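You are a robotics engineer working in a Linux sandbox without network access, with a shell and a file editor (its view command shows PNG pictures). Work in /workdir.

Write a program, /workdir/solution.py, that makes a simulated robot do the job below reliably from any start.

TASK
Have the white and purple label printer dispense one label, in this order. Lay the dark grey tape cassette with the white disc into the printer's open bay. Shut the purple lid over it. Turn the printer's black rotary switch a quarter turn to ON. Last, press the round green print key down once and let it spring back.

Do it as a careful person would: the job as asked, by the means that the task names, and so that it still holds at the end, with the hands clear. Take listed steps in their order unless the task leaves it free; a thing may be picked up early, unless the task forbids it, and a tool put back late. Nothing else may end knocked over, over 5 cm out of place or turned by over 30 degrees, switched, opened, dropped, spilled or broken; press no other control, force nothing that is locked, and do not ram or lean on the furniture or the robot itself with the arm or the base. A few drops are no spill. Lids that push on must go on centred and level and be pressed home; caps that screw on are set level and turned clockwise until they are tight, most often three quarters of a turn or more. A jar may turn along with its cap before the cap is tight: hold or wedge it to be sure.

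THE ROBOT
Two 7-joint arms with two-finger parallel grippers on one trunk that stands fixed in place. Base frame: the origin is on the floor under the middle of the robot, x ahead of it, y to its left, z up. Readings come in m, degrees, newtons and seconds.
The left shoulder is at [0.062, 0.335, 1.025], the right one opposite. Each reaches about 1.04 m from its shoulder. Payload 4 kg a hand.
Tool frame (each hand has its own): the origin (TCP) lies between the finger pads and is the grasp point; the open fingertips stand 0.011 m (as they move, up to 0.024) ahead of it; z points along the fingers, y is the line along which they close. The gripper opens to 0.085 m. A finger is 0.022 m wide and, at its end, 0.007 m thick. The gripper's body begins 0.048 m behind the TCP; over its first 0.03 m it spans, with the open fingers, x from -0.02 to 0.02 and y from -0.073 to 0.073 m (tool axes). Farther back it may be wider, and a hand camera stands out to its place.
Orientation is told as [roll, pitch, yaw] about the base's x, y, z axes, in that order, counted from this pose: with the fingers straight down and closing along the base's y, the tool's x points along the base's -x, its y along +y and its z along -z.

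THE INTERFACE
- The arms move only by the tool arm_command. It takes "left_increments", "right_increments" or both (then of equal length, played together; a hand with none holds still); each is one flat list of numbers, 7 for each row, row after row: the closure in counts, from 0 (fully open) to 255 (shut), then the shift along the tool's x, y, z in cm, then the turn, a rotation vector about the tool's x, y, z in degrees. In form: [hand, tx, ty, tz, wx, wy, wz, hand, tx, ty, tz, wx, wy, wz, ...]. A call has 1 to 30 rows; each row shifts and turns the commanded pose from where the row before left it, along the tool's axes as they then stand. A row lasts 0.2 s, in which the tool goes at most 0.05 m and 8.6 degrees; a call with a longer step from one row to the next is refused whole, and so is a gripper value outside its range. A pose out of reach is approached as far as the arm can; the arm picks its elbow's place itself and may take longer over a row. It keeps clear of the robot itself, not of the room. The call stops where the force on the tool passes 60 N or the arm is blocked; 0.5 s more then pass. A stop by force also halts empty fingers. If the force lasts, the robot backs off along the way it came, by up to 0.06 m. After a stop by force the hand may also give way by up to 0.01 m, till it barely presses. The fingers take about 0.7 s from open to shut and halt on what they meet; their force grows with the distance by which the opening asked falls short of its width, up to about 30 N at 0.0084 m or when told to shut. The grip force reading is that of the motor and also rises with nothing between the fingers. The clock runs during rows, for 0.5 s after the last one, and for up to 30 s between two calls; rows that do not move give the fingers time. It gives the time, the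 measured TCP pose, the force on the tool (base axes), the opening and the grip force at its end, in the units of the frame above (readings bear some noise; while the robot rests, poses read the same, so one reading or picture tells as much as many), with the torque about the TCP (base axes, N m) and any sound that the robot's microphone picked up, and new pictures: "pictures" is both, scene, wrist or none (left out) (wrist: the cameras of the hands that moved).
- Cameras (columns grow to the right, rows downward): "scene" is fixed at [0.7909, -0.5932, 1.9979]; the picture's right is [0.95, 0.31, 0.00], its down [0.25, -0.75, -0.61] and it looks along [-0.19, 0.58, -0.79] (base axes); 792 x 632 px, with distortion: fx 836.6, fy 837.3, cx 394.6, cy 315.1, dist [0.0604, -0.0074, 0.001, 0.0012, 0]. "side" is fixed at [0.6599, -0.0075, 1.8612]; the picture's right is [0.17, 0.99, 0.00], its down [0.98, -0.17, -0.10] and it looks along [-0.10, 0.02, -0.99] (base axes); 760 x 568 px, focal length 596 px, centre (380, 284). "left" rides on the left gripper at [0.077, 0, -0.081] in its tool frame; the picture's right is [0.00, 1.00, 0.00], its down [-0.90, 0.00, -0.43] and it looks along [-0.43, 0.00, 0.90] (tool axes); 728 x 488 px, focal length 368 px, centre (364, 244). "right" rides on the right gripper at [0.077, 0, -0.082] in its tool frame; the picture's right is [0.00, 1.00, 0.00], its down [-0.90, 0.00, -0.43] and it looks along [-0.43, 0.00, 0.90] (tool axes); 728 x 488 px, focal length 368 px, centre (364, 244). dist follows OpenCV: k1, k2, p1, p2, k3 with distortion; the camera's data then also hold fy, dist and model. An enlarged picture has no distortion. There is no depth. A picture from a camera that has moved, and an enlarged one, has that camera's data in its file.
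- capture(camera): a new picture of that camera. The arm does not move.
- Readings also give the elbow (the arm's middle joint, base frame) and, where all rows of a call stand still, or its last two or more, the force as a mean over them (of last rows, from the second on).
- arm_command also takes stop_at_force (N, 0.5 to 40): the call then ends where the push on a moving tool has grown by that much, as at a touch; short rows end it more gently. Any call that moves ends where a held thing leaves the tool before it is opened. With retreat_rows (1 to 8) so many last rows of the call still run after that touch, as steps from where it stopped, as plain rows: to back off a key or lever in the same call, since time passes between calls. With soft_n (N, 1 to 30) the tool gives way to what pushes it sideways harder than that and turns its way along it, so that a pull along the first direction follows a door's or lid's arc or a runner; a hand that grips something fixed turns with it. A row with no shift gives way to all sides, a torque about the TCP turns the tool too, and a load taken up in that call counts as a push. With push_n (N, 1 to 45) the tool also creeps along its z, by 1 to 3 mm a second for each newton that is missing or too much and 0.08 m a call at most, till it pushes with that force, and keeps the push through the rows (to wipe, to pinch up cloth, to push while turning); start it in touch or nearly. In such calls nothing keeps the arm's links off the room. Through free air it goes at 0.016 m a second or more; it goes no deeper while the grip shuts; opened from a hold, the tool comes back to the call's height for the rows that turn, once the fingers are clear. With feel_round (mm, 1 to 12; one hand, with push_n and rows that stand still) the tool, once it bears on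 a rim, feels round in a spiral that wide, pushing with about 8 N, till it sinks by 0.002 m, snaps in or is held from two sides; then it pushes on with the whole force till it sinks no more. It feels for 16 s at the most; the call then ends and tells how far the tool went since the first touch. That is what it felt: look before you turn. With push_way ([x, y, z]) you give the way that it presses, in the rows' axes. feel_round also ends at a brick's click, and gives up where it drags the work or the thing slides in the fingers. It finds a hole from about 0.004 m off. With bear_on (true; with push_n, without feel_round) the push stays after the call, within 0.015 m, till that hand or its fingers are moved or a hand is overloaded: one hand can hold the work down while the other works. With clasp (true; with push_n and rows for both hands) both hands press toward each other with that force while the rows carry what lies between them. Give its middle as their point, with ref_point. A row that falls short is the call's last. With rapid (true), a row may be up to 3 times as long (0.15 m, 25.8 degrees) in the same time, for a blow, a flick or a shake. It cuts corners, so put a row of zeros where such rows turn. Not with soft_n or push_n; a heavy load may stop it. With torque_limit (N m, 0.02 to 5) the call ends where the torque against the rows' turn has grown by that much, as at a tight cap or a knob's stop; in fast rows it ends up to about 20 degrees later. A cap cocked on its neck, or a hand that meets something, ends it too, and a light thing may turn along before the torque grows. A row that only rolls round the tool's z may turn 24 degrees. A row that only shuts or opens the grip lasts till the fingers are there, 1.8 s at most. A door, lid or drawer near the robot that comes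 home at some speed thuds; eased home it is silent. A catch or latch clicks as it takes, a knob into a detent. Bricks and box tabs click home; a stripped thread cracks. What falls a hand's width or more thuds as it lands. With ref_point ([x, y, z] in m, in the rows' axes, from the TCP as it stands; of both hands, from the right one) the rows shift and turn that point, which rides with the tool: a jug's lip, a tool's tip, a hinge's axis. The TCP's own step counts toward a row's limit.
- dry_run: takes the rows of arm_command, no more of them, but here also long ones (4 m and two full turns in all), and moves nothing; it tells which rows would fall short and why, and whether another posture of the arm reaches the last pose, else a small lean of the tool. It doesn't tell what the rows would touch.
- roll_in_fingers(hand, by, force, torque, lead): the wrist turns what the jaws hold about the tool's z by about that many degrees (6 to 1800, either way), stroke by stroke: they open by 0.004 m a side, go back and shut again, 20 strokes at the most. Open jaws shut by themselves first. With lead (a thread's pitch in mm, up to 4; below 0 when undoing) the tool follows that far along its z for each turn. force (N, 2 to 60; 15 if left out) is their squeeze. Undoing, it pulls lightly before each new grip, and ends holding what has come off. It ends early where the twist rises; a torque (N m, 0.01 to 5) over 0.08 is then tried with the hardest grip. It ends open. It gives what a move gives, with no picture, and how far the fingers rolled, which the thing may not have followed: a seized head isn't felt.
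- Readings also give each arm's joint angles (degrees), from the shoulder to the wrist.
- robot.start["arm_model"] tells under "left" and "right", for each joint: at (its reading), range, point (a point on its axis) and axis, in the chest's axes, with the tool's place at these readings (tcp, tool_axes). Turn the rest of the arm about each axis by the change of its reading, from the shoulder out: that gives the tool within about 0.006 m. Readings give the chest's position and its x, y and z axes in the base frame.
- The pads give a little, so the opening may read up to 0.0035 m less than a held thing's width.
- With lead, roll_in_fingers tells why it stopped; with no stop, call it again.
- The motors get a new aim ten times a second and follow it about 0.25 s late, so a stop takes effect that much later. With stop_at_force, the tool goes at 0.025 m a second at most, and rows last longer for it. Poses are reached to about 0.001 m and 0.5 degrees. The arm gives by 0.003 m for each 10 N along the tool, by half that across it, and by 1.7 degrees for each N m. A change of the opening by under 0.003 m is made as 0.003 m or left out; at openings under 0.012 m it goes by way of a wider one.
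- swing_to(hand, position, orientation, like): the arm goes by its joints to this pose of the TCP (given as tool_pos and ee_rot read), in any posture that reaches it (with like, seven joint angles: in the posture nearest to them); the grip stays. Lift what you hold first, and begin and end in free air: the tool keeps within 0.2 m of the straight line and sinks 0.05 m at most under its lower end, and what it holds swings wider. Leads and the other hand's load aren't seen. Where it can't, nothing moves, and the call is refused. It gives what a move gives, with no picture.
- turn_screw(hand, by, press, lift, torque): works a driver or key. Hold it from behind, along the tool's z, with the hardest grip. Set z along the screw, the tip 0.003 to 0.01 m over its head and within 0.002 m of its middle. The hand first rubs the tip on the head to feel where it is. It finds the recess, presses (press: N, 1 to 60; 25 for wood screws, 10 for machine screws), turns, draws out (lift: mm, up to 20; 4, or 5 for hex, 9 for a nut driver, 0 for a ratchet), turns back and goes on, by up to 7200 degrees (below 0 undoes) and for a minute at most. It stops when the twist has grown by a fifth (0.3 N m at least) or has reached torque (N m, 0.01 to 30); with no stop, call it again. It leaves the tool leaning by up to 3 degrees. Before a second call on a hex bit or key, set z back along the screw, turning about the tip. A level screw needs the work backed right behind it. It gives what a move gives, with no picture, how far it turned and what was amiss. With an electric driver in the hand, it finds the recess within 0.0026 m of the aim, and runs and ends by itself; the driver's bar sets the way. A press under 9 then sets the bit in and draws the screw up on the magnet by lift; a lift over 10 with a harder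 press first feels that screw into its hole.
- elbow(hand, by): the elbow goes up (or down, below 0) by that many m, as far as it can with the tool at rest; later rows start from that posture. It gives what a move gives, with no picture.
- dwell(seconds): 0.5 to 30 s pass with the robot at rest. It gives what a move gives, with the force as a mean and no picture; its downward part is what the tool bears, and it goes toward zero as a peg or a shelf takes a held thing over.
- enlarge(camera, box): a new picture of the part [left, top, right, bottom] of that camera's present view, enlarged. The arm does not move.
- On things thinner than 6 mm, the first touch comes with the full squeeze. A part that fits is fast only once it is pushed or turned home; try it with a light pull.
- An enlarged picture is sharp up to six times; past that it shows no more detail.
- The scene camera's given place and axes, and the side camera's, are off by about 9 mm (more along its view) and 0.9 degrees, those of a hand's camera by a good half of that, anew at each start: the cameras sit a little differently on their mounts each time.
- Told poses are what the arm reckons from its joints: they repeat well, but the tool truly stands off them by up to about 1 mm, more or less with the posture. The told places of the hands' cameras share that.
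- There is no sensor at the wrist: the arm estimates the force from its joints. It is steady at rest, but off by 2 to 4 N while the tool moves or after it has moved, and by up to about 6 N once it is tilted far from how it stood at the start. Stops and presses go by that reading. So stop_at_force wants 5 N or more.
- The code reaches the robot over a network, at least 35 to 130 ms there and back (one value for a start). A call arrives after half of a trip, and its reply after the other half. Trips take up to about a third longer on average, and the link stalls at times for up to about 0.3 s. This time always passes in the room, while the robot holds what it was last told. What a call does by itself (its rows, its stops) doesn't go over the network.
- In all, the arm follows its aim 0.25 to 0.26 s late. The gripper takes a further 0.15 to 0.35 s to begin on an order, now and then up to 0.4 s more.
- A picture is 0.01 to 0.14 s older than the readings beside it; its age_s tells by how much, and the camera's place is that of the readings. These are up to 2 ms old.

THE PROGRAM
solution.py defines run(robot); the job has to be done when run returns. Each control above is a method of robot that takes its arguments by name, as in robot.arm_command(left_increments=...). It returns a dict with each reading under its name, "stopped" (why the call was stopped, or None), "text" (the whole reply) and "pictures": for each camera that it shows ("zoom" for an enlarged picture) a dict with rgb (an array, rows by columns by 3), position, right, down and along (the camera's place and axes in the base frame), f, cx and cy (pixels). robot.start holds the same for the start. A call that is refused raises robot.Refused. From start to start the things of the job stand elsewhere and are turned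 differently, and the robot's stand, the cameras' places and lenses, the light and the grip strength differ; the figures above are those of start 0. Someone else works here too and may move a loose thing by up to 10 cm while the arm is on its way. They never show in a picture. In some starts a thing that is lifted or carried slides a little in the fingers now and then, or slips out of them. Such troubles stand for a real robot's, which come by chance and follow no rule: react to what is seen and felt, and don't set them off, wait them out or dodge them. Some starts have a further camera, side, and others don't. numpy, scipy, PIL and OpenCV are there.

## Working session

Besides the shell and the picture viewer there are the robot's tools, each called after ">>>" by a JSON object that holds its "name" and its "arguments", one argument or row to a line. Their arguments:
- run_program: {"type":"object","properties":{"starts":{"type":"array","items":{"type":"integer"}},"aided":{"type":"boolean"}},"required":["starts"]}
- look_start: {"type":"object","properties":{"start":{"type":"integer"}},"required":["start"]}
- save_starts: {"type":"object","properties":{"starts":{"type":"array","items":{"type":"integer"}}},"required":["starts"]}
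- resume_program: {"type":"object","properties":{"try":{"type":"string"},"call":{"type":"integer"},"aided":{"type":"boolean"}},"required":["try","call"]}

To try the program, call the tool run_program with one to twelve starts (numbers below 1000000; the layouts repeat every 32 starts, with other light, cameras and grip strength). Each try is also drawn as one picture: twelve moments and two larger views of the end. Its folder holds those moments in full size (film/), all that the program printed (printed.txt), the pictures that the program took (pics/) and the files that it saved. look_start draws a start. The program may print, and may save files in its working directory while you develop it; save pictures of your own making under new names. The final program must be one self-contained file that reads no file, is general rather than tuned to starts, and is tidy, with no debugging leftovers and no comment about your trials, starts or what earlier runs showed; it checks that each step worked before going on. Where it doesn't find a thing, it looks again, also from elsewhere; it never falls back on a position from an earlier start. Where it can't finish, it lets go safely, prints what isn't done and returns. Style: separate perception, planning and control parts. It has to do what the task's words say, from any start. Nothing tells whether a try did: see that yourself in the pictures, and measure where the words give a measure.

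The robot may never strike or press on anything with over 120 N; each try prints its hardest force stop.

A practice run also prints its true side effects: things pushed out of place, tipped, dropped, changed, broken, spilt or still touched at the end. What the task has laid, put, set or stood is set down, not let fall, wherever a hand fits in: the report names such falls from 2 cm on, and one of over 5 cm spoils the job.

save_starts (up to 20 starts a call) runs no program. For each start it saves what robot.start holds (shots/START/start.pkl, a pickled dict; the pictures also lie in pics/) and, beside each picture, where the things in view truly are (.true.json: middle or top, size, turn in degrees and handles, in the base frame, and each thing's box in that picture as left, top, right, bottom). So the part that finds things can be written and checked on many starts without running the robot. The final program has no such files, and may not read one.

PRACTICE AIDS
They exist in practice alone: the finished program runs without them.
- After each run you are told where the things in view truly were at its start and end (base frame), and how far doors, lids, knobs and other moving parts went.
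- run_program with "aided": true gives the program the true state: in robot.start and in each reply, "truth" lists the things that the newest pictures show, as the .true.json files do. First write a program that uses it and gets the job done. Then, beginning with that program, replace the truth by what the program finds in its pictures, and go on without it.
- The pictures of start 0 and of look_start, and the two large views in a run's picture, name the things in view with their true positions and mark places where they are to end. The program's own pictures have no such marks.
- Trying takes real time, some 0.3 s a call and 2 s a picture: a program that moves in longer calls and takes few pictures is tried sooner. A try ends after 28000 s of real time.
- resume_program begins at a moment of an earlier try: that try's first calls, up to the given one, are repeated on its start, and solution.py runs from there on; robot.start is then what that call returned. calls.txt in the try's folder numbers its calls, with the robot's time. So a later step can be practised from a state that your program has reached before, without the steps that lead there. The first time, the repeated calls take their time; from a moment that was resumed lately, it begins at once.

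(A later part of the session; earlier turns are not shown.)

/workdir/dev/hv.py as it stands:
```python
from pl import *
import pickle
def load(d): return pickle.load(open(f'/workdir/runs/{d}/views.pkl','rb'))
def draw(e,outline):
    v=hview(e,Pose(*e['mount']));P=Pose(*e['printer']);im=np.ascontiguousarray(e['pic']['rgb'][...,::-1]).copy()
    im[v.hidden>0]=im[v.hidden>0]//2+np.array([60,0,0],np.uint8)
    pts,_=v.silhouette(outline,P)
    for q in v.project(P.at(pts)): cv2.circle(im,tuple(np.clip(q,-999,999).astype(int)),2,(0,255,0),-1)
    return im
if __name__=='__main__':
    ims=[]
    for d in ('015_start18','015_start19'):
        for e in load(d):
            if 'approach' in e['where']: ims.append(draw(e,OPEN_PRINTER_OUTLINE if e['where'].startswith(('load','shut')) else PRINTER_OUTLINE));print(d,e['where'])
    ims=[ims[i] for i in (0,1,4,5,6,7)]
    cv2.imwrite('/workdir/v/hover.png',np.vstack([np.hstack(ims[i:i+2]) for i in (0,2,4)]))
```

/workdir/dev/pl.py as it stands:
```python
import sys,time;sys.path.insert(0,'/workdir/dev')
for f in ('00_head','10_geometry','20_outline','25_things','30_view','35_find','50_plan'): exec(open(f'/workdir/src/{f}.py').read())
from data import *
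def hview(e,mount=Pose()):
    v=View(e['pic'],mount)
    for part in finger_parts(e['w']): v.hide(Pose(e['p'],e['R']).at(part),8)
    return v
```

>>> {"name": "run_program", "arguments": {
  "starts": [0,1,2,3,7,8,9,10,12],
  "aided": true
}}

```text
start 0: the program ran to its end; ended at 448 s after 274 calls; force stops 0; side effects: label cassette was dropped, not set down; tape cassette was let fall 7 cm into its place; picture: runs/017_start0/film.png
truly, at the start (base frame, m): tape cassette middle [0.502, 0.197, 0.888], turned -89.0 degrees; label printer cassette bay top [0.83, 0.11, 0.92], turned -90.0 degrees; label printer lid middle [0.887, 0.11, 0.984], turned to 110.0 degrees (shut 0.0, open 110.0); label printer switch middle [0.83, 0.025, 0.953], turned to 0.0 degrees (shut 0.0, open 90.0); label printer print key middle [0.755, 0.02, 0.921], slid to -0.0 (shut 0.0, open 0.005); spliced lead middle [0.57, -0.15, 0.885], turned 5.0 degrees; ceiling light switch middle [0.48, 0.517, 1.2], turned to 7.0 degrees (shut -7.0, open 7.0); painted finger plate middle [0.57, -0.07, 0.884], turned 0.0 degrees; hot-air stand nozzle middle [0.702, -0.33, 1.153], slid to 0.0 (shut 0.0, open 0.1)
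truly, at the end (base frame, m): 
truly, parts that move: label printer lid turns from 0 (shut) to 110 (open) degrees: 110 at the start, 110 to 110 on the way, 110 at the end; label printer switch turns from 0 (shut) to 90 (open) degrees: 0 at the start, 0 to 0 on the way, 0 at the end; label printer print key slides from 0 (shut) to 5 (open) mm: -0 at the start, -0 to -0 on the way, -0 at the end; ceiling light switch turns from -7 (shut) to 7 (open) degrees: 7 at the start, 7 to 7 on the way, 7 at the end; hot-air stand nozzle slides from 0 (shut) to 100 (open) mm: 0 at the start, 0 to 0 on the way, 0 at the end; crimps drawer slides from 0 (shut) to 100 (open) mm: 0 at the start, 0 to 0 on the way, 0 at the end; relays drawer slides from 0 (shut) to 100 (open) mm: -0 at the start, -0 to -0 on the way, -0 at the end; sleeves drawer slides from 0 (shut) to 100 (open) mm: -0 at the start, -0 to -0 on the way, -0 at the end
Setback: the cassette isn't where it was.
dropping at -0.125
Setback: the cassette has slipped out of the fingers.
Setback: the cassette wasn't found.
Setback: the cassette wasn't found.
Setback: the cassette wasn't found.
Setback: the cassette wasn't found.
Setback: the cassette wasn't found.
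Setback: the cassette wasn't found.
Stopped, as 8 tries went wrong. Not done: lay the cassette into the bay, shut the lid, turn the switch to ON, press the print key.

start 1: the program ran to its end; ended at 463 s after 272 calls; force stops 0; side effects: label cassette was dropped, not set down; tape cassette was let fall 7 cm into its place; picture: runs/017_start1/film.png
truly, at the start (base frame, m): tape cassette middle [0.565, -0.046, 0.888], turned -120.0 degrees; label printer cassette bay top [0.83, 0.06, 0.92], turned -90.0 degrees; label printer lid middle [0.887, 0.06, 0.984], turned to 110.0 degrees (shut 0.0, open 110.0); label printer switch middle [0.83, -0.025, 0.953], turned to 0.0 degrees (shut 0.0, open 90.0); label printer print key middle [0.755, -0.03, 0.921], slid to -0.0 (shut 0.0, open 0.005); ceiling light switch middle [0.48, 0.467, 1.2], turned to 7.0 degrees (shut -7.0, open 7.0); painted finger plate middle [0.57, -0.12, 0.884], turned 0.0 degrees; spliced lead middle [0.57, -0.2, 0.885], turned 5.0 degrees; hot-air stand nozzle middle [0.702, -0.38, 1.153], slid to 0.0 (shut 0.0, open 0.1)
truly, at the end (base frame, m): tape cassette middle [0.661, 0.082, 0.888], turned -106.0 degrees; label printer cassette bay top [0.83, 0.06, 0.92], turned -90.0 degrees; label printer lid middle [0.887, 0.06, 0.984], turned to 110.0 degrees (shut 0.0, open 110.0); label printer switch middle [0.83, -0.025, 0.953], turned to 0.0 degrees (shut 0.0, open 90.0); label printer print key middle [0.755, -0.03, 0.921], slid to -0.0 (shut 0.0, open 0.005); label printer middle [0.8, 0.043, 0.91], turned -90.0 degrees; hot-air stand nozzle middle [0.702, -0.38, 1.153], slid to 0.0 (shut 0.0, open 0.1); painted finger plate middle [0.57, -0.12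, 0.884], turned 0.0 degrees; spliced lead middle [0.57, -0.2, 0.885], turned 5.0 degrees; crimps drawer middle [1.026, 0.068, 1.257], slid to 0.0 (shut 0.0, open 0.1); sleeves drawer middle [1.026, 0.164, 1.257], slid to -0.0 (shut 0.0, open 0.1); twelve volt bulb middle [0.6, -0.55, 0.906], turned -90.0 degrees; electric bench wire drawer middle [0.688, -0.04, 0.738], slid to 0.0 (shut 0.0, open 0.351); six volt bulb middle [0.6, -0.6, 0.903], turned -90.0 degrees; label printer cord middle [1.017, -0.051, 0.907]; hot-air stand dial middle [0.777, -0.416, 0.928], turned to 0.0 degrees (shut 0.0, open 120.0)
truly, parts that move: label printer lid turns from 0 (shut) to 110 (open) degrees: 110 at the start, 110 to 110 on the way, 110 at the end; label printer switch turns from 0 (shut) to 90 (open) degrees: 0 at the start, 0 to 0 on the way, 0 at the end; label printer print key slides from 0 (shut) to 5 (open) mm: -0 at the start, -0 to -0 on the way, -0 at the end; ceiling light switch turns from -7 (shut) to 7 (open) degrees: 7 at the start, 7 to 7 on the way, 7 at the end; hot-air stand nozzle slides from 0 (shut) to 100 (open) mm: 0 at the start, 0 to 0 on the way, 0 at the end; hot-air stand dial turns from 0 (shut) to 120 (open) degrees: 0 at the start, 0 to 0 on the way, 0 at the end; crimps drawer slides from 0 (shut) to 100 (open) mm: 0 at the start, 0 to 0 on the way, 0 at the end; sleeves drawer slides from 0 (shut) to 100 (open) mm: -0 at the start, -0 to -0 on the way, -0 at the end
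dropping at -0.11
Setback: the cassette has slipped out of the fingers.
Setback: the cassette wasn't found.
Setback: the cassette wasn't found.
Setback: the cassette wasn't found.
Setback: the cassette wasn't found.
Setback: the cassette wasn't found.
Setback: the cassette wasn't found.
Setback: the cassette wasn't found.
Stopped, as 8 tries went wrong. Not done: lay the cassette into the bay, shut the lid, turn the switch to ON, press the print key.

start 2: the program ran to its end; ended at 148 s after 96 calls; force stops 0; side effects: none; picture: runs/017_start2/film.png
truly, at the start (base frame, m): tape cassette middle [0.717, 0.112, 0.888], turned -14.0 degrees; label printer cassette bay top [0.88, 0.06, 0.92], turned -90.0 degrees; label printer lid middle [0.937, 0.06, 0.984], turned to 110.0 degrees (shut 0.0, open 110.0); label printer switch middle [0.88, -0.025, 0.953], turned to 0.0 degrees (shut 0.0, open 90.0); label printer print key middle [0.805, -0.03, 0.921], slid to -0.0 (shut 0.0, open 0.005); ceiling light switch middle [0.53, 0.467, 1.2], turned to 7.0 degrees (shut -7.0, open 7.0); painted finger plate middle [0.62, -0.12, 0.884], turned 0.0 degrees; spliced lead middle [0.62, -0.2, 0.885], turned 5.0 degrees
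truly, at the end (base frame, m): tape cassette middle [0.88, 0.06, 0.928], turned 0.0 degrees; label printer cassette bay top [0.88, 0.06, 0.92], turned -90.0 degrees; label printer lid middle [0.937, 0.06, 0.984], turned to 110.0 degrees (shut 0.0, open 110.0); label printer switch middle [0.88, -0.025, 0.953], turned to 0.0 degrees (shut 0.0, open 90.0); label printer print key middle [0.805, -0.03, 0.921], slid to -0.0 (shut 0.0, open 0.005); label printer middle [0.85, 0.043, 0.91], turned -90.0 degrees; painted finger plate middle [0.62, -0.12, 0.884], turned 0.0 degrees; hot-air stand nozzle middle [0.752, -0.38, 1.153], slid to 0.0 (shut 0.0, open 0.1); crimps drawer middle [1.076, 0.068, 1.257], slid to 0.0 (shut 0.0, open 0.1); spliced lead middle [0.62, -0.2, 0.885], turned 5.0 degrees; sleeves drawer middle [1.076, 0.164, 1.257], slid to -0.0 (shut 0.0, open 0.1); diodes drawer middle [1.076, 0.164, 1.313], slid to 0.0 (shut 0.0, open 0.1); electric bench wire drawer middle [0.738, -0.04, 0.738], slid to 0.0 (shut 0.0, open 0.351); twelve volt bulb middle [0.65, -0.55, 0.906], turned -90.0 degrees; label printer cord middle [1.067, -0.051, 0.907]; ceiling light switch middle [0.53, 0.467, 1.2], turned to 7.0 degrees (shut -7.0, open 7.0)
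truly, parts that move: label printer lid turns from 0 (shut) to 110 (open) degrees: 110 at the start, 110 to 110 on the way, 110 at the end; label printer switch turns from 0 (shut) to 90 (open) degrees: 0 at the start, 0 to 0 on the way, 0 at the end; label printer print key slides from 0 (shut) to 5 (open) mm: -0 at the start, -0 to -0 on the way, -0 at the end; ceiling light switch turns from -7 (shut) to 7 (open) degrees: 7 at the start, 7 to 7 on the way, 7 at the end; hot-air stand nozzle slides from 0 (shut) to 100 (open) mm: 0 at the start, 0 to 0 on the way, 0 at the end; crimps drawer slides from 0 (shut) to 100 (open) mm: 0 at the start, 0 to 0 on the way, 0 at the end; sleeves drawer slides from 0 (shut) to 100 (open) mm: -0 at the start, -0 to -0 on the way, -0 at the end; diodes drawer slides from 0 (shut) to 100 (open) mm: 0 at the start, 0 to 0 on the way, 0 at the end
dropping at -0.098
Setback: the cassette has slipped out of the fingers.
Stopped, as test over. Not done: shut the lid, turn the switch to ON, press the print key.

start 3: the program ran to its end; ended at 153 s after 93 calls; force stops 0; side effects: none; picture: runs/017_start3/film.png
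truly, at the start (base frame, m): tape cassette middle [0.576, 0.101, 0.888], turned -174.0 degrees; label printer cassette bay top [0.83, 0.06, 0.92], turned -90.0 degrees; label printer lid middle [0.887, 0.06, 0.984], turned to 110.0 degrees (shut 0.0, open 110.0); label printer switch middle [0.83, -0.025, 0.953], turned to 0.0 degrees (shut 0.0, open 90.0); label printer print key middle [0.755, -0.03, 0.921], slid to -0.0 (shut 0.0, open 0.005); ceiling light switch middle [0.48, 0.467, 1.2], turned to 7.0 degrees (shut -7.0, open 7.0); painted finger plate middle [0.57, -0.12, 0.884], turned 0.0 degrees; spliced lead middle [0.57, -0.2, 0.885], turned 5.0 degrees; hot-air stand nozzle middle [0.702, -0.38, 1.153], slid to 0.0 (shut 0.0, open 0.1)
truly, at the end (base frame, m): tape cassette middle [0.83, 0.06, 0.928], turned 180.0 degrees; label printer cassette bay top [0.83, 0.06, 0.92], turned -90.0 degrees; label printer lid middle [0.887, 0.06, 0.984], turned to 110.0 degrees (shut 0.0, open 110.0); label printer switch middle [0.83, -0.025, 0.953], turned to 0.0 degrees (shut 0.0, open 90.0); label printer print key middle [0.755, -0.03, 0.921], slid to -0.0 (shut 0.0, open 0.005); label printer middle [0.8, 0.042, 0.91], turned -90.0 degrees; hot-air stand nozzle middle [0.702, -0.38, 1.153], slid to 0.0 (shut 0.0, open 0.1); painted finger plate middle [0.57, -0.12, 0.884], turned 0.0 degrees; spliced lead middle [0.57, -0.2, 0.885], turned 5.0 degrees; relays drawer middle [1.026, -0.028, 1.257], slid to -0.0 (shut 0.0, open 0.1); twelve volt bulb middle [0.6, -0.55, 0.906], turned -90.0 degrees; fuses two a drawer middle [1.026, -0.028, 1.313], slid to -0.0 (shut 0.0, open 0.1); electric bench wire drawer middle [0.688, -0.04, 0.738], slid to 0.0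 (shut 0.0, open 0.351); switches drawer middle [1.026, -0.124, 1.257], slid to 0.0 (shut 0.0, open 0.1); six volt bulb middle [0.6, -0.6, 0.903], turned -90.0 degrees; one k drawer middle [1.026, -0.028, 1.369], slid to 0.0 (shut 0.0, open 0.1)
truly, parts that move: label printer lid turns from 0 (shut) to 110 (open) degrees: 110 at the start, 110 to 110 on the way, 110 at the end; label printer switch turns from 0 (shut) to 90 (open) degrees: 0 at the start, 0 to 0 on the way, 0 at the end; label printer print key slides from 0 (shut) to 5 (open) mm: -0 at the start, -0 to -0 on the way, -0 at the end; ceiling light switch turns from -7 (shut) to 7 (open) degrees: 7 at the start, 7 to 7 on the way, 7 at the end; hot-air stand nozzle slides from 0 (shut) to 100 (open) mm: 0 at the start, 0 to 0 on the way, 0 at the end; hot-air stand dial turns from 0 (shut) to 120 (open) degrees: 0 at the start, 0 to 0 on the way, 0 at the end; relays drawer slides from 0 (shut) to 100 (open) mm: -0 at the start, -0 to -0 on the way, -0 at the end; fuses two a drawer slides from 0 (shut) to 100 (open) mm: -0 at the start, -0 to -0 on the way, -0 at the end
dropping at -0.078
Setback: the cassette has slipped out of the fingers.
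Stopped, as test over. Not done: shut the lid, turn the switch to ON, press the print key.

start 7: the program ran to its end; ended at 147 s after 95 calls; force stops 0; side effects: none; picture: runs/017_start7/film.png
truly, at the start (base frame, m): tape cassette middle [0.568, -0.074, 0.888], turned 39.0 degrees; label printer cassette bay top [0.83, 0.01, 0.92], turned -90.0 degrees; label printer lid middle [0.887, 0.01, 0.984], turned to 110.0 degrees (shut 0.0, open 110.0); label printer switch middle [0.83, -0.075, 0.953], turned to 0.0 degrees (shut 0.0, open 90.0); label printer print key middle [0.755, -0.08, 0.921], slid to -0.0 (shut 0.0, open 0.005); ceiling light switch middle [0.48, 0.417, 1.2], turned to 7.0 degrees (shut -7.0, open 7.0); painted finger plate middle [0.57, -0.17, 0.884], turned 0.0 degrees; spliced lead middle [0.57, -0.25, 0.885], turned 5.0 degrees
truly, at the end (base frame, m): tape cassette middle [0.83, 0.01, 0.928], turned 89.0 degrees; label printer cassette bay top [0.83, 0.01, 0.92], turned -90.0 degrees; label printer lid middle [0.887, 0.01, 0.984], turned to 110.0 degrees (shut 0.0, open 110.0); label printer switch middle [0.83, -0.075, 0.953], turned to 0.0 degrees (shut 0.0, open 90.0); label printer print key middle [0.755, -0.08, 0.921], slid to -0.0 (shut 0.0, open 0.005); label printer middle [0.8, -0.007, 0.91], turned -90.0 degrees; painted finger plate middle [0.57, -0.17, 0.884], turned 0.0 degrees; hot-air stand nozzle middle [0.702, -0.43, 1.153], slid to 0.0 (shut 0.0, open 0.1); spliced lead middle [0.57, -0.25, 0.885], turned 5.0 degrees; crimps drawer middle [1.026, 0.018, 1.257], slid to 0.0 (shut 0.0, open 0.1); parts packet middle [0.999, -0.057, 1.308], turned -91.0 degrees; relays drawer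 middle [1.026, -0.078, 1.257], slid to -0.0 (shut 0.0, open 0.1); fuses two a drawer middle [1.026, -0.078, 1.313], slid to -0.0 (shut 0.0, open 0.1); electric bench wire drawer middle [0.688, -0.09, 0.738], slid to 0.0 (shut 0.0, open 0.351); switches drawer middle [1.026, -0.174, 1.257], slid to 0.0 (shut 0.0, open 0.1); one k drawer middle [1.026, -0.078, 1.369], slid to 0.0 (shut 0.0, open 0.1)
truly, parts that move: label printer lid turns from 0 (shut) to 110 (open) degrees: 110 at the start, 110 to 110 on the way, 110 at the end; label printer switch turns from 0 (shut) to 90 (open) degrees: 0 at the start, 0 to 0 on the way, 0 at the end; label printer print key slides from 0 (shut) to 5 (open) mm: -0 at the start, -0 to -0 on the way, -0 at the end; ceiling light switch turns from -7 (shut) to 7 (open) degrees: 7 at the start, 7 to 7 on the way, 7 at the end; hot-air stand nozzle slides from 0 (shut) to 100 (open) mm: 0 at the start, 0 to 0 on the way, 0 at the end; crimps drawer slides from 0 (shut) to 100 (open) mm: 0 at the start, 0 to 0 on the way, 0 at the end; relays drawer slides from 0 (shut) to 100 (open) mm: -0 at the start, -0 to -0 on the way, -0 at the end; fuses two a drawer slides from 0 (shut) to 100 (open) mm: -0 at the start, -0 to -0 on the way, -0 at the end
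dropping at -0.06
Setback: the cassette has slipped out of the fingers.
Stopped, as test over. Not done: shut the lid, turn the switch to ON, press the print key.

start 8: the program ran to its end; ended at 147 s after 95 calls; force stops 0; side effects: none; picture: runs/017_start8/film.png
truly, at the start (base frame, m): tape cassette middle [0.643, 0.113, 0.888], turned -100.0 degrees; label printer cassette bay top [0.83, 0.06, 0.92], turned -90.0 degrees; label printer lid middle [0.887, 0.06, 0.984], turned to 110.0 degrees (shut 0.0, open 110.0); label printer switch middle [0.83, -0.025, 0.953], turned to 0.0 degrees (shut 0.0, open 90.0); label printer print key middle [0.755, -0.03, 0.921], slid to -0.0 (shut 0.0, open 0.005); ceiling light switch middle [0.48, 0.467, 1.2], turned to 7.0 degrees (shut -7.0, open 7.0); painted finger plate middle [0.57, -0.12, 0.884], turned 0.0 degrees; spliced lead middle [0.57, -0.2, 0.885], turned 5.0 degrees; hot-air stand nozzle middle [0.702, -0.38, 1.153], slid to 0.0 (shut 0.0, open 0.1)
truly, at the end (base frame, m): tape cassette middle [0.83, 0.06, 0.928], turned -90.0 degrees; label printer cassette bay top [0.83, 0.06, 0.92], turned -90.0 degrees; label printer lid middle [0.887, 0.06, 0.984], turned to 110.0 degrees (shut 0.0, open 110.0); label printer switch middle [0.83, -0.025, 0.953], turned to 0.0 degrees (shut 0.0, open 90.0); label printer print key middle [0.755, -0.03, 0.921], slid to -0.0 (shut 0.0, open 0.005); label printer middle [0.8, 0.042, 0.91], turned -90.0 degrees; hot-air stand nozzle middle [0.702, -0.38, 1.153], slid to 0.0 (shut 0.0, open 0.1); painted finger plate middle [0.57, -0.12, 0.884], turned 0.0 degrees; spliced lead middle [0.57, -0.2, 0.885], turned 5.0 degrees;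 crimps drawer middle [1.026, 0.068, 1.257], slid to 0.0 (shut 0.0, open 0.1); relays drawer middle [1.026, -0.028, 1.257], slid to -0.0 (shut 0.0, open 0.1); sleeves drawer middle [1.026, 0.164, 1.257], slid to -0.0 (shut 0.0, open 0.1); leds drawer middle [1.026, 0.068, 1.313], slid to -0.0 (shut 0.0, open 0.1); twelve volt bulb middle [0.6, -0.55, 0.906], turned -90.0 degrees; fuses two a drawer middle [1.026, -0.028, 1.313], slid to -0.0 (shut 0.0, open 0.1); electric bench wire drawer middle [0.688, -0.04, 0.738], slid to 0.0 (shut 0.0, open 0.351)
truly, parts that move: label printer lid turns from 0 (shut) to 110 (open) degrees: 110 at the start, 110 to 110 on the way, 110 at the end; label printer switch turns from 0 (shut) to 90 (open) degrees: 0 at the start, 0 to 0 on the way, 0 at the end; label printer print key slides from 0 (shut) to 5 (open) mm: -0 at the start, -0 to -0 on the way, -0 at the end; ceiling light switch turns from -7 (shut) to 7 (open) degrees: 7 at the start, 7 to 7 on the way, 7 at the end; hot-air stand nozzle slides from 0 (shut) to 100 (open) mm: 0 at the start, 0 to 0 on the way, 0 at the end; crimps drawer slides from 0 (shut) to 100 (open) mm: 0 at the start, 0 to 0 on the way, 0 at the end; relays drawer slides from 0 (shut) to 100 (open) mm: -0 at the start, -0 to -0 on the way, -0 at the end; sleeves drawer slides from 0 (shut) to 100 (open) mm: -0 at the start, -0 to -0 on the way, -0 at the end
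dropping at -0.045
Setback: the cassette has slipped out of the fingers.
Stopped, as test over. Not done: shut the lid, turn the switch to ON, press the print key.

start 9: the program ran to its end; ended at 143 s after 96 calls; force stops 0; side effects: none; picture: runs/017_start9/film.png
truly, at the start (base frame, m): tape cassette middle [0.512, 0.091, 0.888], turned -119.0 degrees; label printer cassette bay top [0.83, 0.01, 0.92], turned -90.0 degrees; label printer lid middle [0.887, 0.01, 0.984], turned to 110.0 degrees (shut 0.0, open 110.0); label printer switch middle [0.83, -0.075, 0.953], turned to 0.0 degrees (shut 0.0, open 90.0); label printer print key middle [0.755, -0.08, 0.921], slid to -0.0 (shut 0.0, open 0.005); ceiling light switch middle [0.48, 0.417, 1.2], turned to 7.0 degrees (shut -7.0, open 7.0); painted finger plate middle [0.57, -0.17, 0.884], turned 0.0 degrees; spliced lead middle [0.57, -0.25, 0.885], turned 5.0 degrees
truly, at the end (base frame, m): tape cassette middle [0.83, 0.01, 0.928], turned -90.0 degrees; label printer cassette bay top [0.83, 0.01, 0.92], turned -90.0 degrees; label printer lid middle [0.887, 0.01, 0.984], turned to 110.0 degrees (shut 0.0, open 110.0); label printer switch middle [0.83, -0.075, 0.953], turned to 0.0 degrees (shut 0.0, open 90.0); label printer print key middle [0.755, -0.08, 0.921], slid to -0.0 (shut 0.0, open 0.005); label printer middle [0.8, -0.008, 0.91], turned -90.0 degrees; hot-air stand nozzle middle [0.702, -0.43, 1.153], slid to 0.0 (shut 0.0, open 0.1); painted finger plate middle [0.57, -0.17, 0.884], turned 0.0 degrees; spliced lead middle [0.57, -0.25, 0.885], turned 5.0 degrees; sleeves drawer middle [1.026, 0.114, 1.257], slid to -0.0 (shut 0.0, open 0.1); diodes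 drawer middle [1.026, 0.114, 1.313], slid to 0.0 (shut 0.0, open 0.1); electric bench wire drawer middle [0.688, -0.09, 0.738], slid to 0.0 (shut 0.0, open 0.351); twelve volt bulb middle [0.6, -0.6, 0.906], turned -90.0 degrees; label printer cord middle [1.017, -0.101, 0.907]; ceiling light switch middle [0.48, 0.417, 1.2], turned to 7.0 degrees (shut -7.0, open 7.0)
truly, parts that move: label printer lid turns from 0 (shut) to 110 (open) degrees: 110 at the start, 110 to 110 on the way, 110 at the end; label printer switch turns from 0 (shut) to 90 (open) degrees: 0 at the start, 0 to 0 on the way, 0 at the end; label printer print key slides from 0 (shut) to 5 (open) mm: -0 at the start, -0 to -0 on the way, -0 at the end; ceiling light switch turns from -7 (shut) to 7 (open) degrees: 7 at the start, 7 to 7 on the way, 7 at the end; hot-air stand nozzle slides from 0 (shut) to 100 (open) mm: 0 at the start, 0 to 0 on the way, 0 at the end; sleeves drawer slides from 0 (shut) to 100 (open) mm: -0 at the start, -0 to -0 on the way, -0 at the end; diodes drawer slides from 0 (shut) to 100 (open) mm: 0 at the start, 0 to 0 on the way, 0 at the end; electric bench wire drawer slides from 0 (shut) to 351 (open) mm: 0 at the start, 0 to 0 on the way, 0 at the end
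dropping at -0.03
Setback: the cassette has slipped out of the fingers.
Stopped, as test over. Not done: shut the lid, turn the switch to ON, press the print key.

start 10: the program ran to its end; ended at 134 s after 90 calls; force stops 0; side effects: none; picture: runs/017_start10/film.png
truly, at the start (base frame, m): tape cassette middle [0.543, 0.102, 0.888], turned 13.0 degrees; label printer cassette bay top [0.83, 0.06, 0.92], turned -90.0 degrees; label printer lid middle [0.887, 0.06, 0.984], turned to 110.0 degrees (shut 0.0, open 110.0); label printer switch middle [0.83, -0.025, 0.953], turned to 0.0 degrees (shut 0.0, open 90.0); label printer print key middle [0.755, -0.03, 0.921], slid to -0.0 (shut 0.0, open 0.005); ceiling light switch middle [0.48, 0.467, 1.2], turned to 7.0 degrees (shut -7.0, open 7.0); painted finger plate middle [0.57, -0.12, 0.884], turned 0.0 degrees; spliced lead middle [0.57, -0.2, 0.885], turned 5.0 degrees; hot-air stand nozzle middle [0.702, -0.38, 1.153], slid to 0.0 (shut 0.0, open 0.1)
truly, at the end (base frame, m): tape cassette middle [0.83, 0.06, 0.928], turned 0.0 degrees; label printer cassette bay top [0.83, 0.06, 0.92], turned -90.0 degrees; label printer lid middle [0.887, 0.06, 0.984], turned to 110.0 degrees (shut 0.0, open 110.0); label printer switch middle [0.83, -0.025, 0.953], turned to 0.0 degrees (shut 0.0, open 90.0); label printer print key middle [0.755, -0.03, 0.921], slid to -0.0 (shut 0.0, open 0.005); hot-air stand nozzle middle [0.702, -0.38, 1.153], slid to 0.0 (shut 0.0, open 0.1); label printer middle [0.8, 0.043, 0.91], turned -90.0 degrees; painted finger plate middle [0.57, -0.12, 0.884], turned 0.0 degrees; spliced lead middle [0.57, -0.2, 0.885], turned 5.0 degrees; crimps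 drawer middle [1.026, 0.068, 1.257], slid to 0.0 (shut 0.0, open 0.1); relays drawer middle [1.026, -0.028, 1.257], slid to -0.0 (shut 0.0, open 0.1); twelve volt bulb middle [0.6, -0.55, 0.906], turned -90.0 degrees; leds drawer middle [1.026, 0.068, 1.313], slid to -0.0 (shut 0.0, open 0.1); fuses two a drawer middle [1.026, -0.028, 1.313], slid to -0.0 (shut 0.0, open 0.1); switches drawer middle [1.026, -0.124, 1.257], slid to 0.0 (shut 0.0, open 0.1); electric bench wire drawer middle [0.688, -0.04, 0.738], slid to 0.0 (shut 0.0, open 0.351)
truly, parts that move: label printer lid turns from 0 (shut) to 110 (open) degrees: 110 at the start, 110 to 110 on the way, 110 at the end; label printer switch turns from 0 (shut) to 90 (open) degrees: 0 at the start, 0 to 0 on the way, 0 at the end; label printer print key slides from 0 (shut) to 5 (open) mm: -0 at the start, -0 to -0 on the way, -0 at the end; ceiling light switch turns from -7 (shut) to 7 (open) degrees: 7 at the start, 7 to 7 on the way, 7 at the end; hot-air stand nozzle slides from 0 (shut) to 100 (open) mm: 0 at the start, 0 to 0 on the way, 0 at the end; hot-air stand dial turns from 0 (shut) to 120 (open) degrees: 0 at the start, 0 to 0 on the way, 0 at the end; crimps drawer slides from 0 (shut) to 100 (open) mm: 0 at the start, 0 to 0 on the way, 0 at the end; relays drawer slides from 0 (shut) to 100 (open) mm: -0 at the start, -0 to -0 on the way, -0 at the end
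dropping at -0.012
Setback: the hand was stopped on its way (stopped in row 8 (left hand): the held thing left the tool; the commanded pose is now the measured one).
Stopped, as test over. Not done: shut the lid, turn the switch to ON, press the print key.

start 12: the program ran to its end; ended at 235 s after 161 calls; force stops 0; side effects: labeller was pushed out of place; picture: runs/017_start12/film.png
truly, at the start (base frame, m): tape cassette middle [0.667, 0.134, 0.888], turned 92.0 degrees; label printer cassette bay top [0.83, 0.06, 0.92], turned -90.0 degrees; label printer lid middle [0.887, 0.06, 0.984], turned to 110.0 degrees (shut 0.0, open 110.0); label printer switch middle [0.83, -0.025, 0.953], turned to 0.0 degrees (shut 0.0, open 90.0); label printer print key middle [0.755, -0.03, 0.921], slid to -0.0 (shut 0.0, open 0.005); ceiling light switch middle [0.48, 0.467, 1.2], turned to 7.0 degrees (shut -7.0, open 7.0); painted finger plate middle [0.57, -0.12, 0.884], turned 0.0 degrees; spliced lead middle [0.57, -0.2, 0.885], turned 5.0 degrees; hot-air stand nozzle middle [0.702, -0.38, 1.153], slid to 0.0 (shut 0.0, open 0.1)
truly, at the end (base frame, m): tape cassette middle [0.745, 0.03, 0.928], turned 86.0 degrees; label printer cassette bay top [0.746, 0.03, 0.92], turned -95.0 degrees; label printer lid middle [0.803, 0.025, 0.984], turned to 110.0 degrees (shut 0.0, open 110.0); label printer switch middle [0.739, -0.055, 0.953], turned to 0.0 degrees (shut 0.0, open 90.0); label printer print key middle [0.664, -0.054, 0.921], slid to -0.0 (shut 0.0, open 0.005); label printer middle [0.715, 0.015, 0.91], turned -95.0 degrees; painted finger plate middle [0.57, -0.12, 0.884], turned 0.0 degrees; hot-air stand nozzle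 middle [0.702, -0.38, 1.153], slid to 0.0 (shut 0.0, open 0.1); spliced lead middle [0.57, -0.2, 0.885], turned 5.0 degrees; twelve volt bulb middle [0.6, -0.55, 0.906], turned -90.0 degrees; electric bench wire drawer middle [0.688, -0.04, 0.738], slid to 0.0 (shut 0.0, open 0.351); ceiling light switch middle [0.48, 0.467, 1.2], turned to 7.0 degrees (shut -7.0, open 7.0); six volt bulb middle [0.6, -0.6, 0.903], turned -90.0 degrees; label printer cord middle [0.953, -0.064, 0.919]
truly, parts that move: label printer lid turns from 0 (shut) to 110 (open) degrees: 110 at the start, 109.8 to 110 on the way, 110 at the end; label printer switch turns from 0 (shut) to 90 (open) degrees: 0 at the start, 0 to 0 on the way, 0 at the end; label printer print key slides from 0 (shut) to 5 (open) mm: -0 at the start, -0 to -0 on the way, -0 at the end; ceiling light switch turns from -7 (shut) to 7 (open) degrees: 7 at the start, 7 to 7 on the way, 7 at the end; hot-air stand nozzle slides from 0 (shut) to 100 (open) mm: 0 at the start, 0 to 0 on the way, 0 at the end; switches drawer slides from 0 (shut) to 100 (open) mm: 0 at the start, 0 to 0 on the way, 0 at the end; electric bench wire drawer slides from 0 (shut) to 351 (open) mm: 0 at the start, 0 to 0 on the way, 0 at the end; electric bench tape drawer slides from 0 (shut) to 351 (open) mm: 0 at the start, 0 to 0 on the way, 0 at the end
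dropping at 0.007
Setback: the cassette has slipped out of the fingers.
Setback: the cassette isn't flat on the bay's floor.
Setback: the hand was stopped on its way (stopped in row 12 (left hand): the arm was blocked (hand on something outside); the commanded pose is now the measured one).
Stopped, as test over. Not done: shut the lid, turn the switch to ON, press the print key.
```

```bash
cd /workdir && for s in 0 1 12; do echo == $s; grep -E "T cassette" runs/017_start$s/trace.txt | sed 's/; bay.*//' | uniq | tail -n +2 | head -14; done; grep -nE "drag|> cassette" runs/017_start12/trace.txt | cut -c1-140 | tail -32; cd dev; python3 - <<'E'
from hv import *
ims=[]
for d,k in (('017_start0',0),('017_start1',0),('017_start12',0),('017_start12',1)):
    V=load(d);i=max(j for j,e in enumerate(V) if '_lay' in e['where'] or 'check_hold' in e['where']) if d!='017_start12' else [j for j,e in enumerate(V) if 'seek' in e['where']][1+k]-2
    ims.append(V[i+2]['pic']['rgb'][...,::-1])
cv2.imwrite('/workdir/v/drop.png',np.vstack([np.hstack(ims[i:i+2]) for i in (0,2)]))
E
```

```text
== 0
      T cassette [0.548, 0.152, 0.888] 0 -89.0
      T cassette [0.548, 0.152, 0.905] 0 -89.0
== 1
      T cassette [0.565, -0.045, 0.906] 0 -120.0
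      T cassette [0.661, 0.082, 0.888] 180 -106.0
== 12
      T cassette [0.667, 0.132, 0.906] 0 92.0
      T cassette [0.832, 0.059, 0.944] 15 86.0
      T cassette [0.833, 0.06, 0.938] 20 85.0
      T cassette [0.832, 0.06, 0.956] 20 84.0
      T cassette [0.707, 0.045, 0.954] 7 92.0
      T cassette [0.667, 0.062, 0.923] 0 90.0
      T cassette [0.667, 0.062, 0.941] 0 90.0
      T cassette [0.581, 0.042, 0.96] 0 86.0
      T cassette [0.746, 0.03, 0.96] 0 86.0
      T cassette [0.746, 0.03, 0.94] 0 86.0
      T cassette [0.745, 0.03, 0.928] 0 86.0
32:      > cassette None
35:      > cassette None
36:      > cassette [0.6606, 0.145, 0.866] yaw 92.6 slope 4.6
40:      > cassette [0.6672, 0.1334, 0.8866] yaw 92.2 slope 2.5
44:      > cassette [0.6669, 0.1334, 0.8879] yaw 92.3 slope 2.3
48:      > cassette [0.667, 0.1335, 0.8878] yaw 92.2 slope 1.2
53:      > cassette [0.6675, 0.132, 0.9051] yaw 92.0 slope 1.2
72:      > cassette [0.8316, 0.0575, 0.9434] yaw 85.8 slope 13.8
109:      > cassette [0.8319, 0.0593, 0.9375] yaw 84.5 slope 19.5
118:      > cassette [0.8317, 0.0594, 0.9376] yaw 85.0 slope 20.4
122:      > cassette [0.8315, 0.0595, 0.9375] yaw 84.6 slope 20.0
127:      > cassette [0.8315, 0.0597, 0.9375] yaw 84.8 slope 20.0
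132:      > cassette [0.8312, 0.0595, 0.955] yaw 84.7 slope 19.9
135:      > cassette [0.8312, 0.0595, 0.955] yaw 84.7 slope 19.9
140:      > cassette [0.7058, 0.0448, 0.9535] yaw 92.1 slope 6.4
161:      > cassette [0.6668, 0.061, 0.9222] yaw 89.8 slope 1.0
166:      > cassette [0.6662, 0.0613, 0.9224] yaw 90.0 slope 0.4
170:      > cassette [0.6663, 0.0614, 0.9227] yaw 89.9 slope 0.2
175:      > cassette [0.6659, 0.0617, 0.9401] yaw 90.2 slope 0.3
181:      > cassette [0.5809, 0.0422, 0.9598] yaw 86.0 slope 0.4
186:      > cassette [0.7456, 0.0295, 0.9597] yaw 85.9 slope 0.5
190:      > cassette [0.7454, 0.0296, 0.939] yaw 85.9 slope 0.4
198:      > cassette [0.746, 0.0294, 0.9389] yaw 86.0 slope 1.5
231:      > cassette [0.7451, 0.0294, 0.9274] yaw 85.9 slope 0.3
```

View /workdir/v/drop.png

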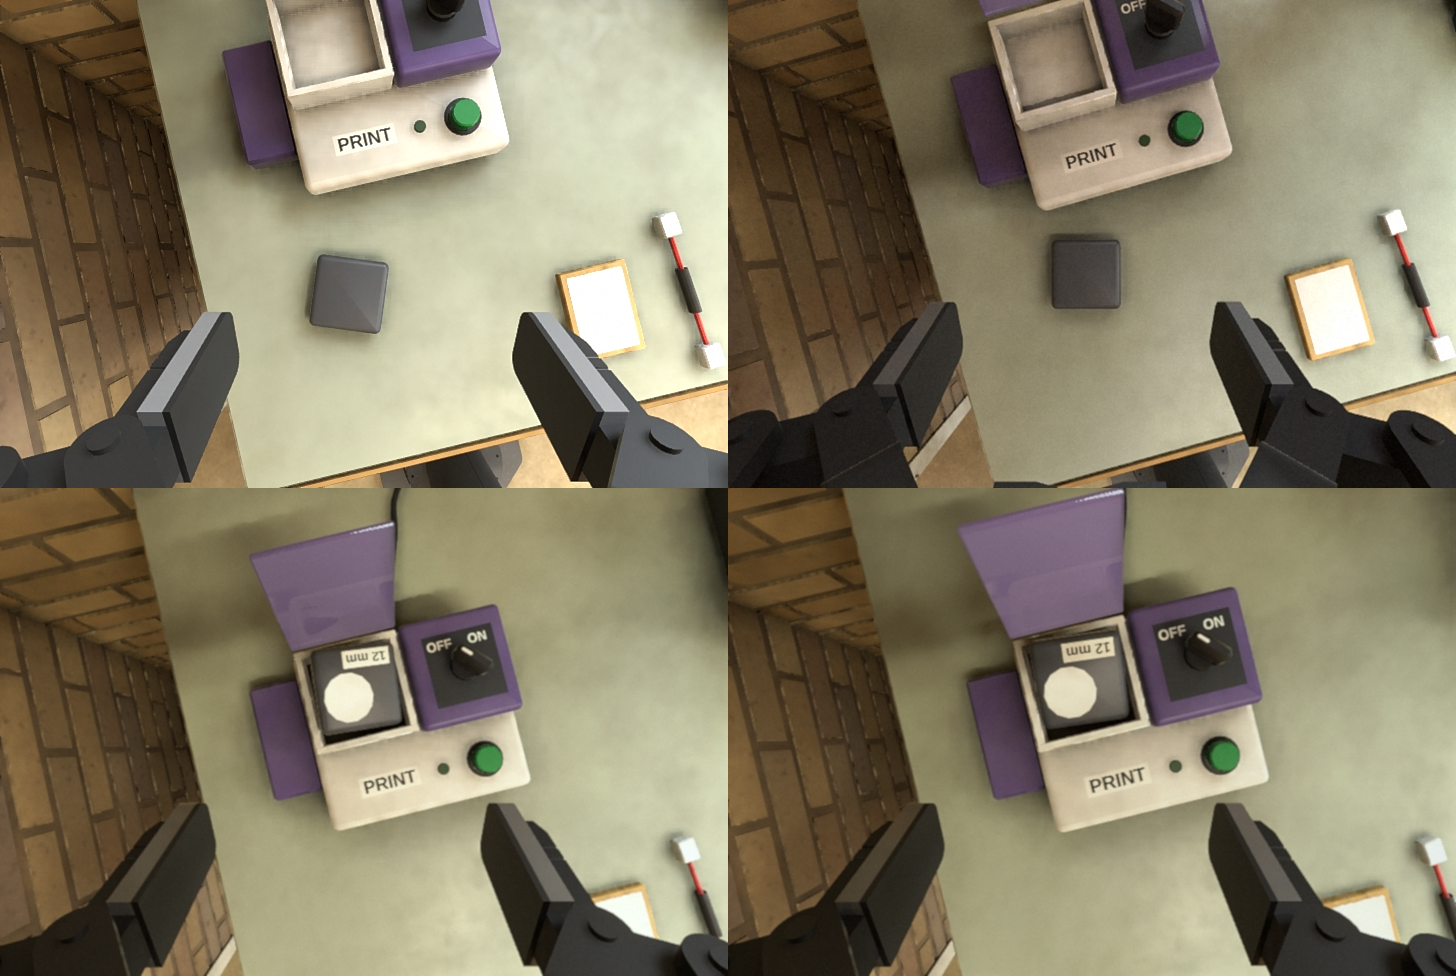

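```bash
cd /workdir && sed -n 118,160p runs/017_start12/trace.txt | grep -v "  T " | cut -c1-135 | sed 's/load_cassette\///'; for s in 2 3 7 8 9 10; do echo == $s; grep -E "T cassette" runs/017_start$s/trace.txt | sed 's/; bay.*//;s/ *T cassette//' | uniq | tail -n +3 | tr '\n' ' '; echo; done; grep -n -B12 -A3 "left the tool" runs/014_start6/trace.txt | grep -v " > " | cut -c1-150
```

```text
      > cassette [0.8317, 0.0594, 0.9376] yaw 85.0 slope 20.4
81 t124.4 pick/go/travel r12 [0.8292, 0.0599, 1.0183] az-4.1 t30.2 F [0.3, -1.0, -0.1] w 0.0848 q [26, 57, 16, 27, -6, 67
82 t125.2 pick/confirm/view r1 [0.8291, 0.0597, 1.0187] az-4.2 t30.2 F [0.3, -0.8, -0.2] w 0.0848 q [26, 57, 16, 27, -6, 
      > cassette [0.8315, 0.0595, 0.9375] yaw 84.6 slope 20.0
83 t128.4 pick/travel r12 [0.8395, 0.0588, 0.9593] az-5.9 t30.0 F [1.8, -0.3, -0.8] w 0.0848 q [26, 59, 15, 33, -6, 59, -
84 t129.2 pick/travel r1 [0.8378, 0.0587, 0.9636] az-5.9 t30.0 F [2.1, -0.8, -1.3] w 0.0848 q [26, 59, 15, 34, -6, 59, -1
85 t130.0 pick/confirm/view r1 [0.838, 0.0589, 0.963] az-5.9 t30.0 F [2.1, -0.7, -1.2] w 0.0848 q [26, 59, 15, 34, -6, 59
      > cassette [0.8315, 0.0597, 0.9375] yaw 84.8 slope 20.0
86 t131.8 pick/open_to r1 [0.838, 0.0589, 0.9631] az-5.9 t30.0 F [2.0, -0.6, -1.2] w 0.0621 q [26, 59, 15, 34, -6, 59, -1
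87 t133.0 pick/lift r2 [0.8378, 0.0595, 0.9813] az-5.9 t30.0 F [2.0, -0.2, -1.1] w 0.0621 q [26, 59, 15, 30, -6, 62, -14]
88 t133.8 pick/check_hold/view r1 [0.8377, 0.0594, 0.9811] az-5.9 t30.0 F [1.7, 0.2, -1.4] w 0.0621 q [26, 59, 15, 31, -6
      > cassette [0.8312, 0.0595, 0.955] yaw 84.7 slope 19.9
89 t134.7 set_down/check_hold/view r1 [0.8377, 0.0594, 0.9811] az-5.9 t30.0 F [1.7, 0.2, -1.4] w 0.0621 q [26, 59, 15, 31
      > cassette [0.8312, 0.0595, 0.955] yaw 84.7 slope 19.9
90 t138.2 set_down/go/travel r12 [0.72, 0.0443, 0.9626] az-4.6 t18.6 F [8.5, -3.4, -1.1] w 0.0624 q [33, 49, 17, 50, -8, 
91 t139.2 let_go/lift r2 [0.7168, 0.0454, 0.9765] az-4.6 t18.2 F [-1.1, 0.0, -1.6] w 0.0624 q [33, 48, 17, 49, -7, 67, -22] el [0.33, 0
92 t140.1 let_go/set_down/check_hold/view r1 [0.717, 0.0461, 0.9765] az-4.5 t18.0 F [0.3, -0.3, -1.8] w 0.0624 q [32, 48, 17, 49, -7, 6
      > cassette [0.7058, 0.0448, 0.9535] yaw 92.1 slope 6.4
93 t143.2 let_go/set_down/go/travel r12 [0.675, 0.0608, 0.9351] az-1.9 t11.4 F [-1.5, -0.4, 7.2] w 0.0621 q [32, 47, 15, 56, -8, 66, -2
94 t144.0 let_go/set_down/go/travel r1 [0.6794, 0.0599, 0.935] az-3.1 t11.7 F [-2.7, 1.7, 16.5] w 0.0621 q [32, 48, 15, 56, -8, 66, -20
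95 t145.3 let_go/set_down r8 [0.6789, 0.0605, 0.9353] az-2.2 t11.3 F [-0.3, -0.2, 0.8] w 0.0621 q [32, 48, 15, 55, -8, 67, -20] el [0.3
96 t146.5 let_go/set_down/release/open_to r1 [0.6784, 0.0613, 0.9338] az0.7 t11.1 F [0.7, 0.0, -0.7] w 0.0721 q [32, 48, 15, 55, -7, 68
97 t147.9 let_go/set_down/release r4 [0.6747, 0.0604, 0.9942] az0.7 t11.1 F [2.1, 0.6, -0.1] w 0.0721 q [32, 46, 15, 48, -7, 77, -21] e
98 t149.1 inspect_printer/look_at/open_to r1 [0.6746, 0.0604, 0.9941] az0.2 t11.1 F [1.9, 0.6, 0.2] w 0.0853 q [32, 46, 1
99 t152.2 inspect_printer/look_at/go r12 [0.7279, 0.0464, 1.0543] az-14.9 t34.7 F [1.4, -0.2, -0.2] w 0.0853 q [32, 35, 1
100 t153.0 inspect_printer/look_at/view r1 [0.7277, 0.0464, 1.0542] az-15.1 t34.6 F [1.0, -0.6, -0.5] w 0.0853 q [32, 35,
      > track_printer None
101 capture {'camera': 'side'}
      > track_printer [0.7433, 0.0411, 0.9382] yaw -4.4 slope 0.0 share 0.87 n 191
102 t156.2 inspect_printer/look_at/go r12 [0.6218, 0.0385, 1.0387] az-17.7 t44.3 F [1.7, -1.7, -0.2] w 0.0853 q [47, 21, 
103 t157.0 inspect_printer/look_at/view r1 [0.6217, 0.0383, 1.0388] az-17.7 t44.3 F [1.7, -1.9, 0.0] w 0.0853 q [47, 21, 
      > track_printer [0.7454, 0.0298, 0.9401] yaw -4.4 slope 0.0 share 0.98 n 215
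104 t160.1 seek_cassette/look_at/go r12 [0.6003, 0.0789, 1.0588] az-15.7 t24.6 F [2.2, -1.6, -0.2] w 0.0853 q [36, 23, 14
105 t160.9 seek_cassette/look_at/view r1 [0.6003, 0.0788, 1.058] az-15.8 t24.5 F [1.9, -1.5, -0.6] w 0.0853 q [36, 23, 14
== 2
 [0.789, 0.058, 0.923] 0 0.0  [0.789, 0.058, 0.94] 0 0.0  [0.715, 0.059, 0.96] 3 0.0  [0.88, 0.06, 0.96] 3 0.0  [0.88, 0.06, 0.94] 4 0.0  [0.88, 0.06, 0.94] 3 0.0  [0.88, 0.06, 0.928] 0 0.0 
== 3
 [0.754, 0.057, 0.923] 0 -179.0  [0.755, 0.058, 0.941] 0 -179.0  [0.664, 0.061, 0.96] 1 180.0  [0.829, 0.061, 0.96] 1 180.0  [0.83, 0.06, 0.941] 1 180.0  [0.83, 0.06, 0.94] 1 180.0  [0.83, 0.06, 0.928] 0 180.0 
== 7
 [0.759, -0.005, 0.935] 25 88.0  [0.759, -0.005, 0.953] 25 88.0  [0.664, 0.011, 0.96] 2 90.0  [0.829, 0.011, 0.961] 2 90.0  [0.83, 0.01, 0.943] 2 90.0  [0.83, 0.01, 0.928] 0 89.0 
== 8
 [0.76, 0.06, 0.935] 25 -90.0  [0.76, 0.061, 0.953] 25 -90.0  [0.665, 0.06, 0.96] 1 -90.0  [0.83, 0.059, 0.961] 1 -90.0  [0.831, 0.06, 0.941] 1 -90.0  [0.83, 0.06, 0.941] 1 -90.0  [0.83, 0.06, 0.928] 0 -90.0 
== 9
 [0.816, 0.008, 0.94] 24 -90.0  [0.817, 0.009, 0.957] 24 -90.0  [0.666, 0.01, 0.96] 23 -90.0  [0.83, 0.01, 0.96] 1 -90.0  [0.83, 0.01, 0.94] 1 -90.0  [0.83, 0.01, 0.928] 0 -90.0 
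== 10
 [0.593, 0.085, 0.888] 0 8.0  [0.592, 0.085, 0.906] 0 8.0  [0.665, 0.06, 0.961] 1 0.0  [0.829, 0.061, 0.961] 1 0.0  [0.83, 0.06, 0.94] 1 0.0  [0.83, 0.06, 0.928] 0 0.0 
41-      T cassette [0.51, 0.056, 0.888] 0 24.0; bay [0.83, 0.06, 0.92]  -90.0; lid 110.0; switch 0.0; key -0.0
43-25 t48.0 load_cassette/pick/travel r12 [0.509, 0.0565, 0.9085] az23.4 t34.1 F [0.0, 1.1, 0.2] w 0.0851 q [63, 32, 20, 102, 35, 40, -96] el [0.17, 0
44-26 t48.8 load_cassette/pick/confirm/view r1 [0.5091, 0.0563, 0.9092] az23.3 t34.1 F [0.0, 1.2, 0.3] w 0.0851 q [63, 32, 20, 102, 35, 40, -96] el [0
45-      T cassette [0.51, 0.056, 0.888] 0 24.0; bay [0.83, 0.06, 0.92]  -90.0; lid 110.0; switch 0.0; key -0.0
47-27 t51.2 load_cassette/pick/open_to r1 [0.5091, 0.0562, 0.9094] az23.3 t34.2 F [-0.5, 1.1, 0.2] w 0.0619 q [63, 32, 20, 102, 35, 40, -96] el [0.17,
48-28 t52.3 load_cassette/pick/lift r2 [0.5094, 0.056, 0.927] az23.3 t34.2 F [-0.1, 1.2, -1.4] w 0.0619 q [63, 31, 20, 101, 34, 42, -95] el [0.16, 0.1
49-29 t53.1 load_cassette/pick/check_hold/view r1 [0.5093, 0.0561, 0.9267] az23.3 t34.2 F [-0.1, 1.2, -1.3] w 0.0619 q [63, 31, 20, 101, 34, 42, -95] 
50-      T cassette [0.51, 0.057, 0.905] 0 24.0; bay [0.83, 0.06, 0.92]  -90.0; lid 110.0; switch 0.0; key -0.0
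52-30 t56.1 load_cassette/lay_into_bay/carry/go r12 [0.6651, 0.0598, 0.9287] az-0.8 t32.8 F [-0.6, 0.4, 0.0] w 0.0619 q [33, 36, 3, 87, 29, 31, -53] e
53:31 t57.9 load_cassette/lay_into_bay/carry/go r12 [0.664, 0.0603, 0.9532] az-0.8 t33.0 F [-1.5, 0.8, 0.5] w 0.0297 q [32, 35, 2, 86, 28, 34, -50] el
54-32 t59.3 let_go/release/open_to r1 [0.6639, 0.0604, 0.9531] az-0.6 t33.1 F [-0.2, 1.2, -0.1] w 0.0395 q [32, 35, 2, 86, 28, 34, -51] el [0.26, 0.21
55-33 t60.7 let_go/release r4 [0.6527, 0.06, 1.0098] az-0.8 t33.0 F [-0.6, 1.0, -0.7] w 0.0395 q [32, 30, 0, 82, 26, 42, -47] el [0.24, 0.22, 1.39] 
56-34 t62.3 load_cassette/inspect_printer/look_at/open_to r1 [0.653, 0.0599, 1.01] az-0.8 t33.1 F [-0.7, 1.0, 0.0] w 0.0848 q [32, 30, 0, 82, 26, 42, 
```

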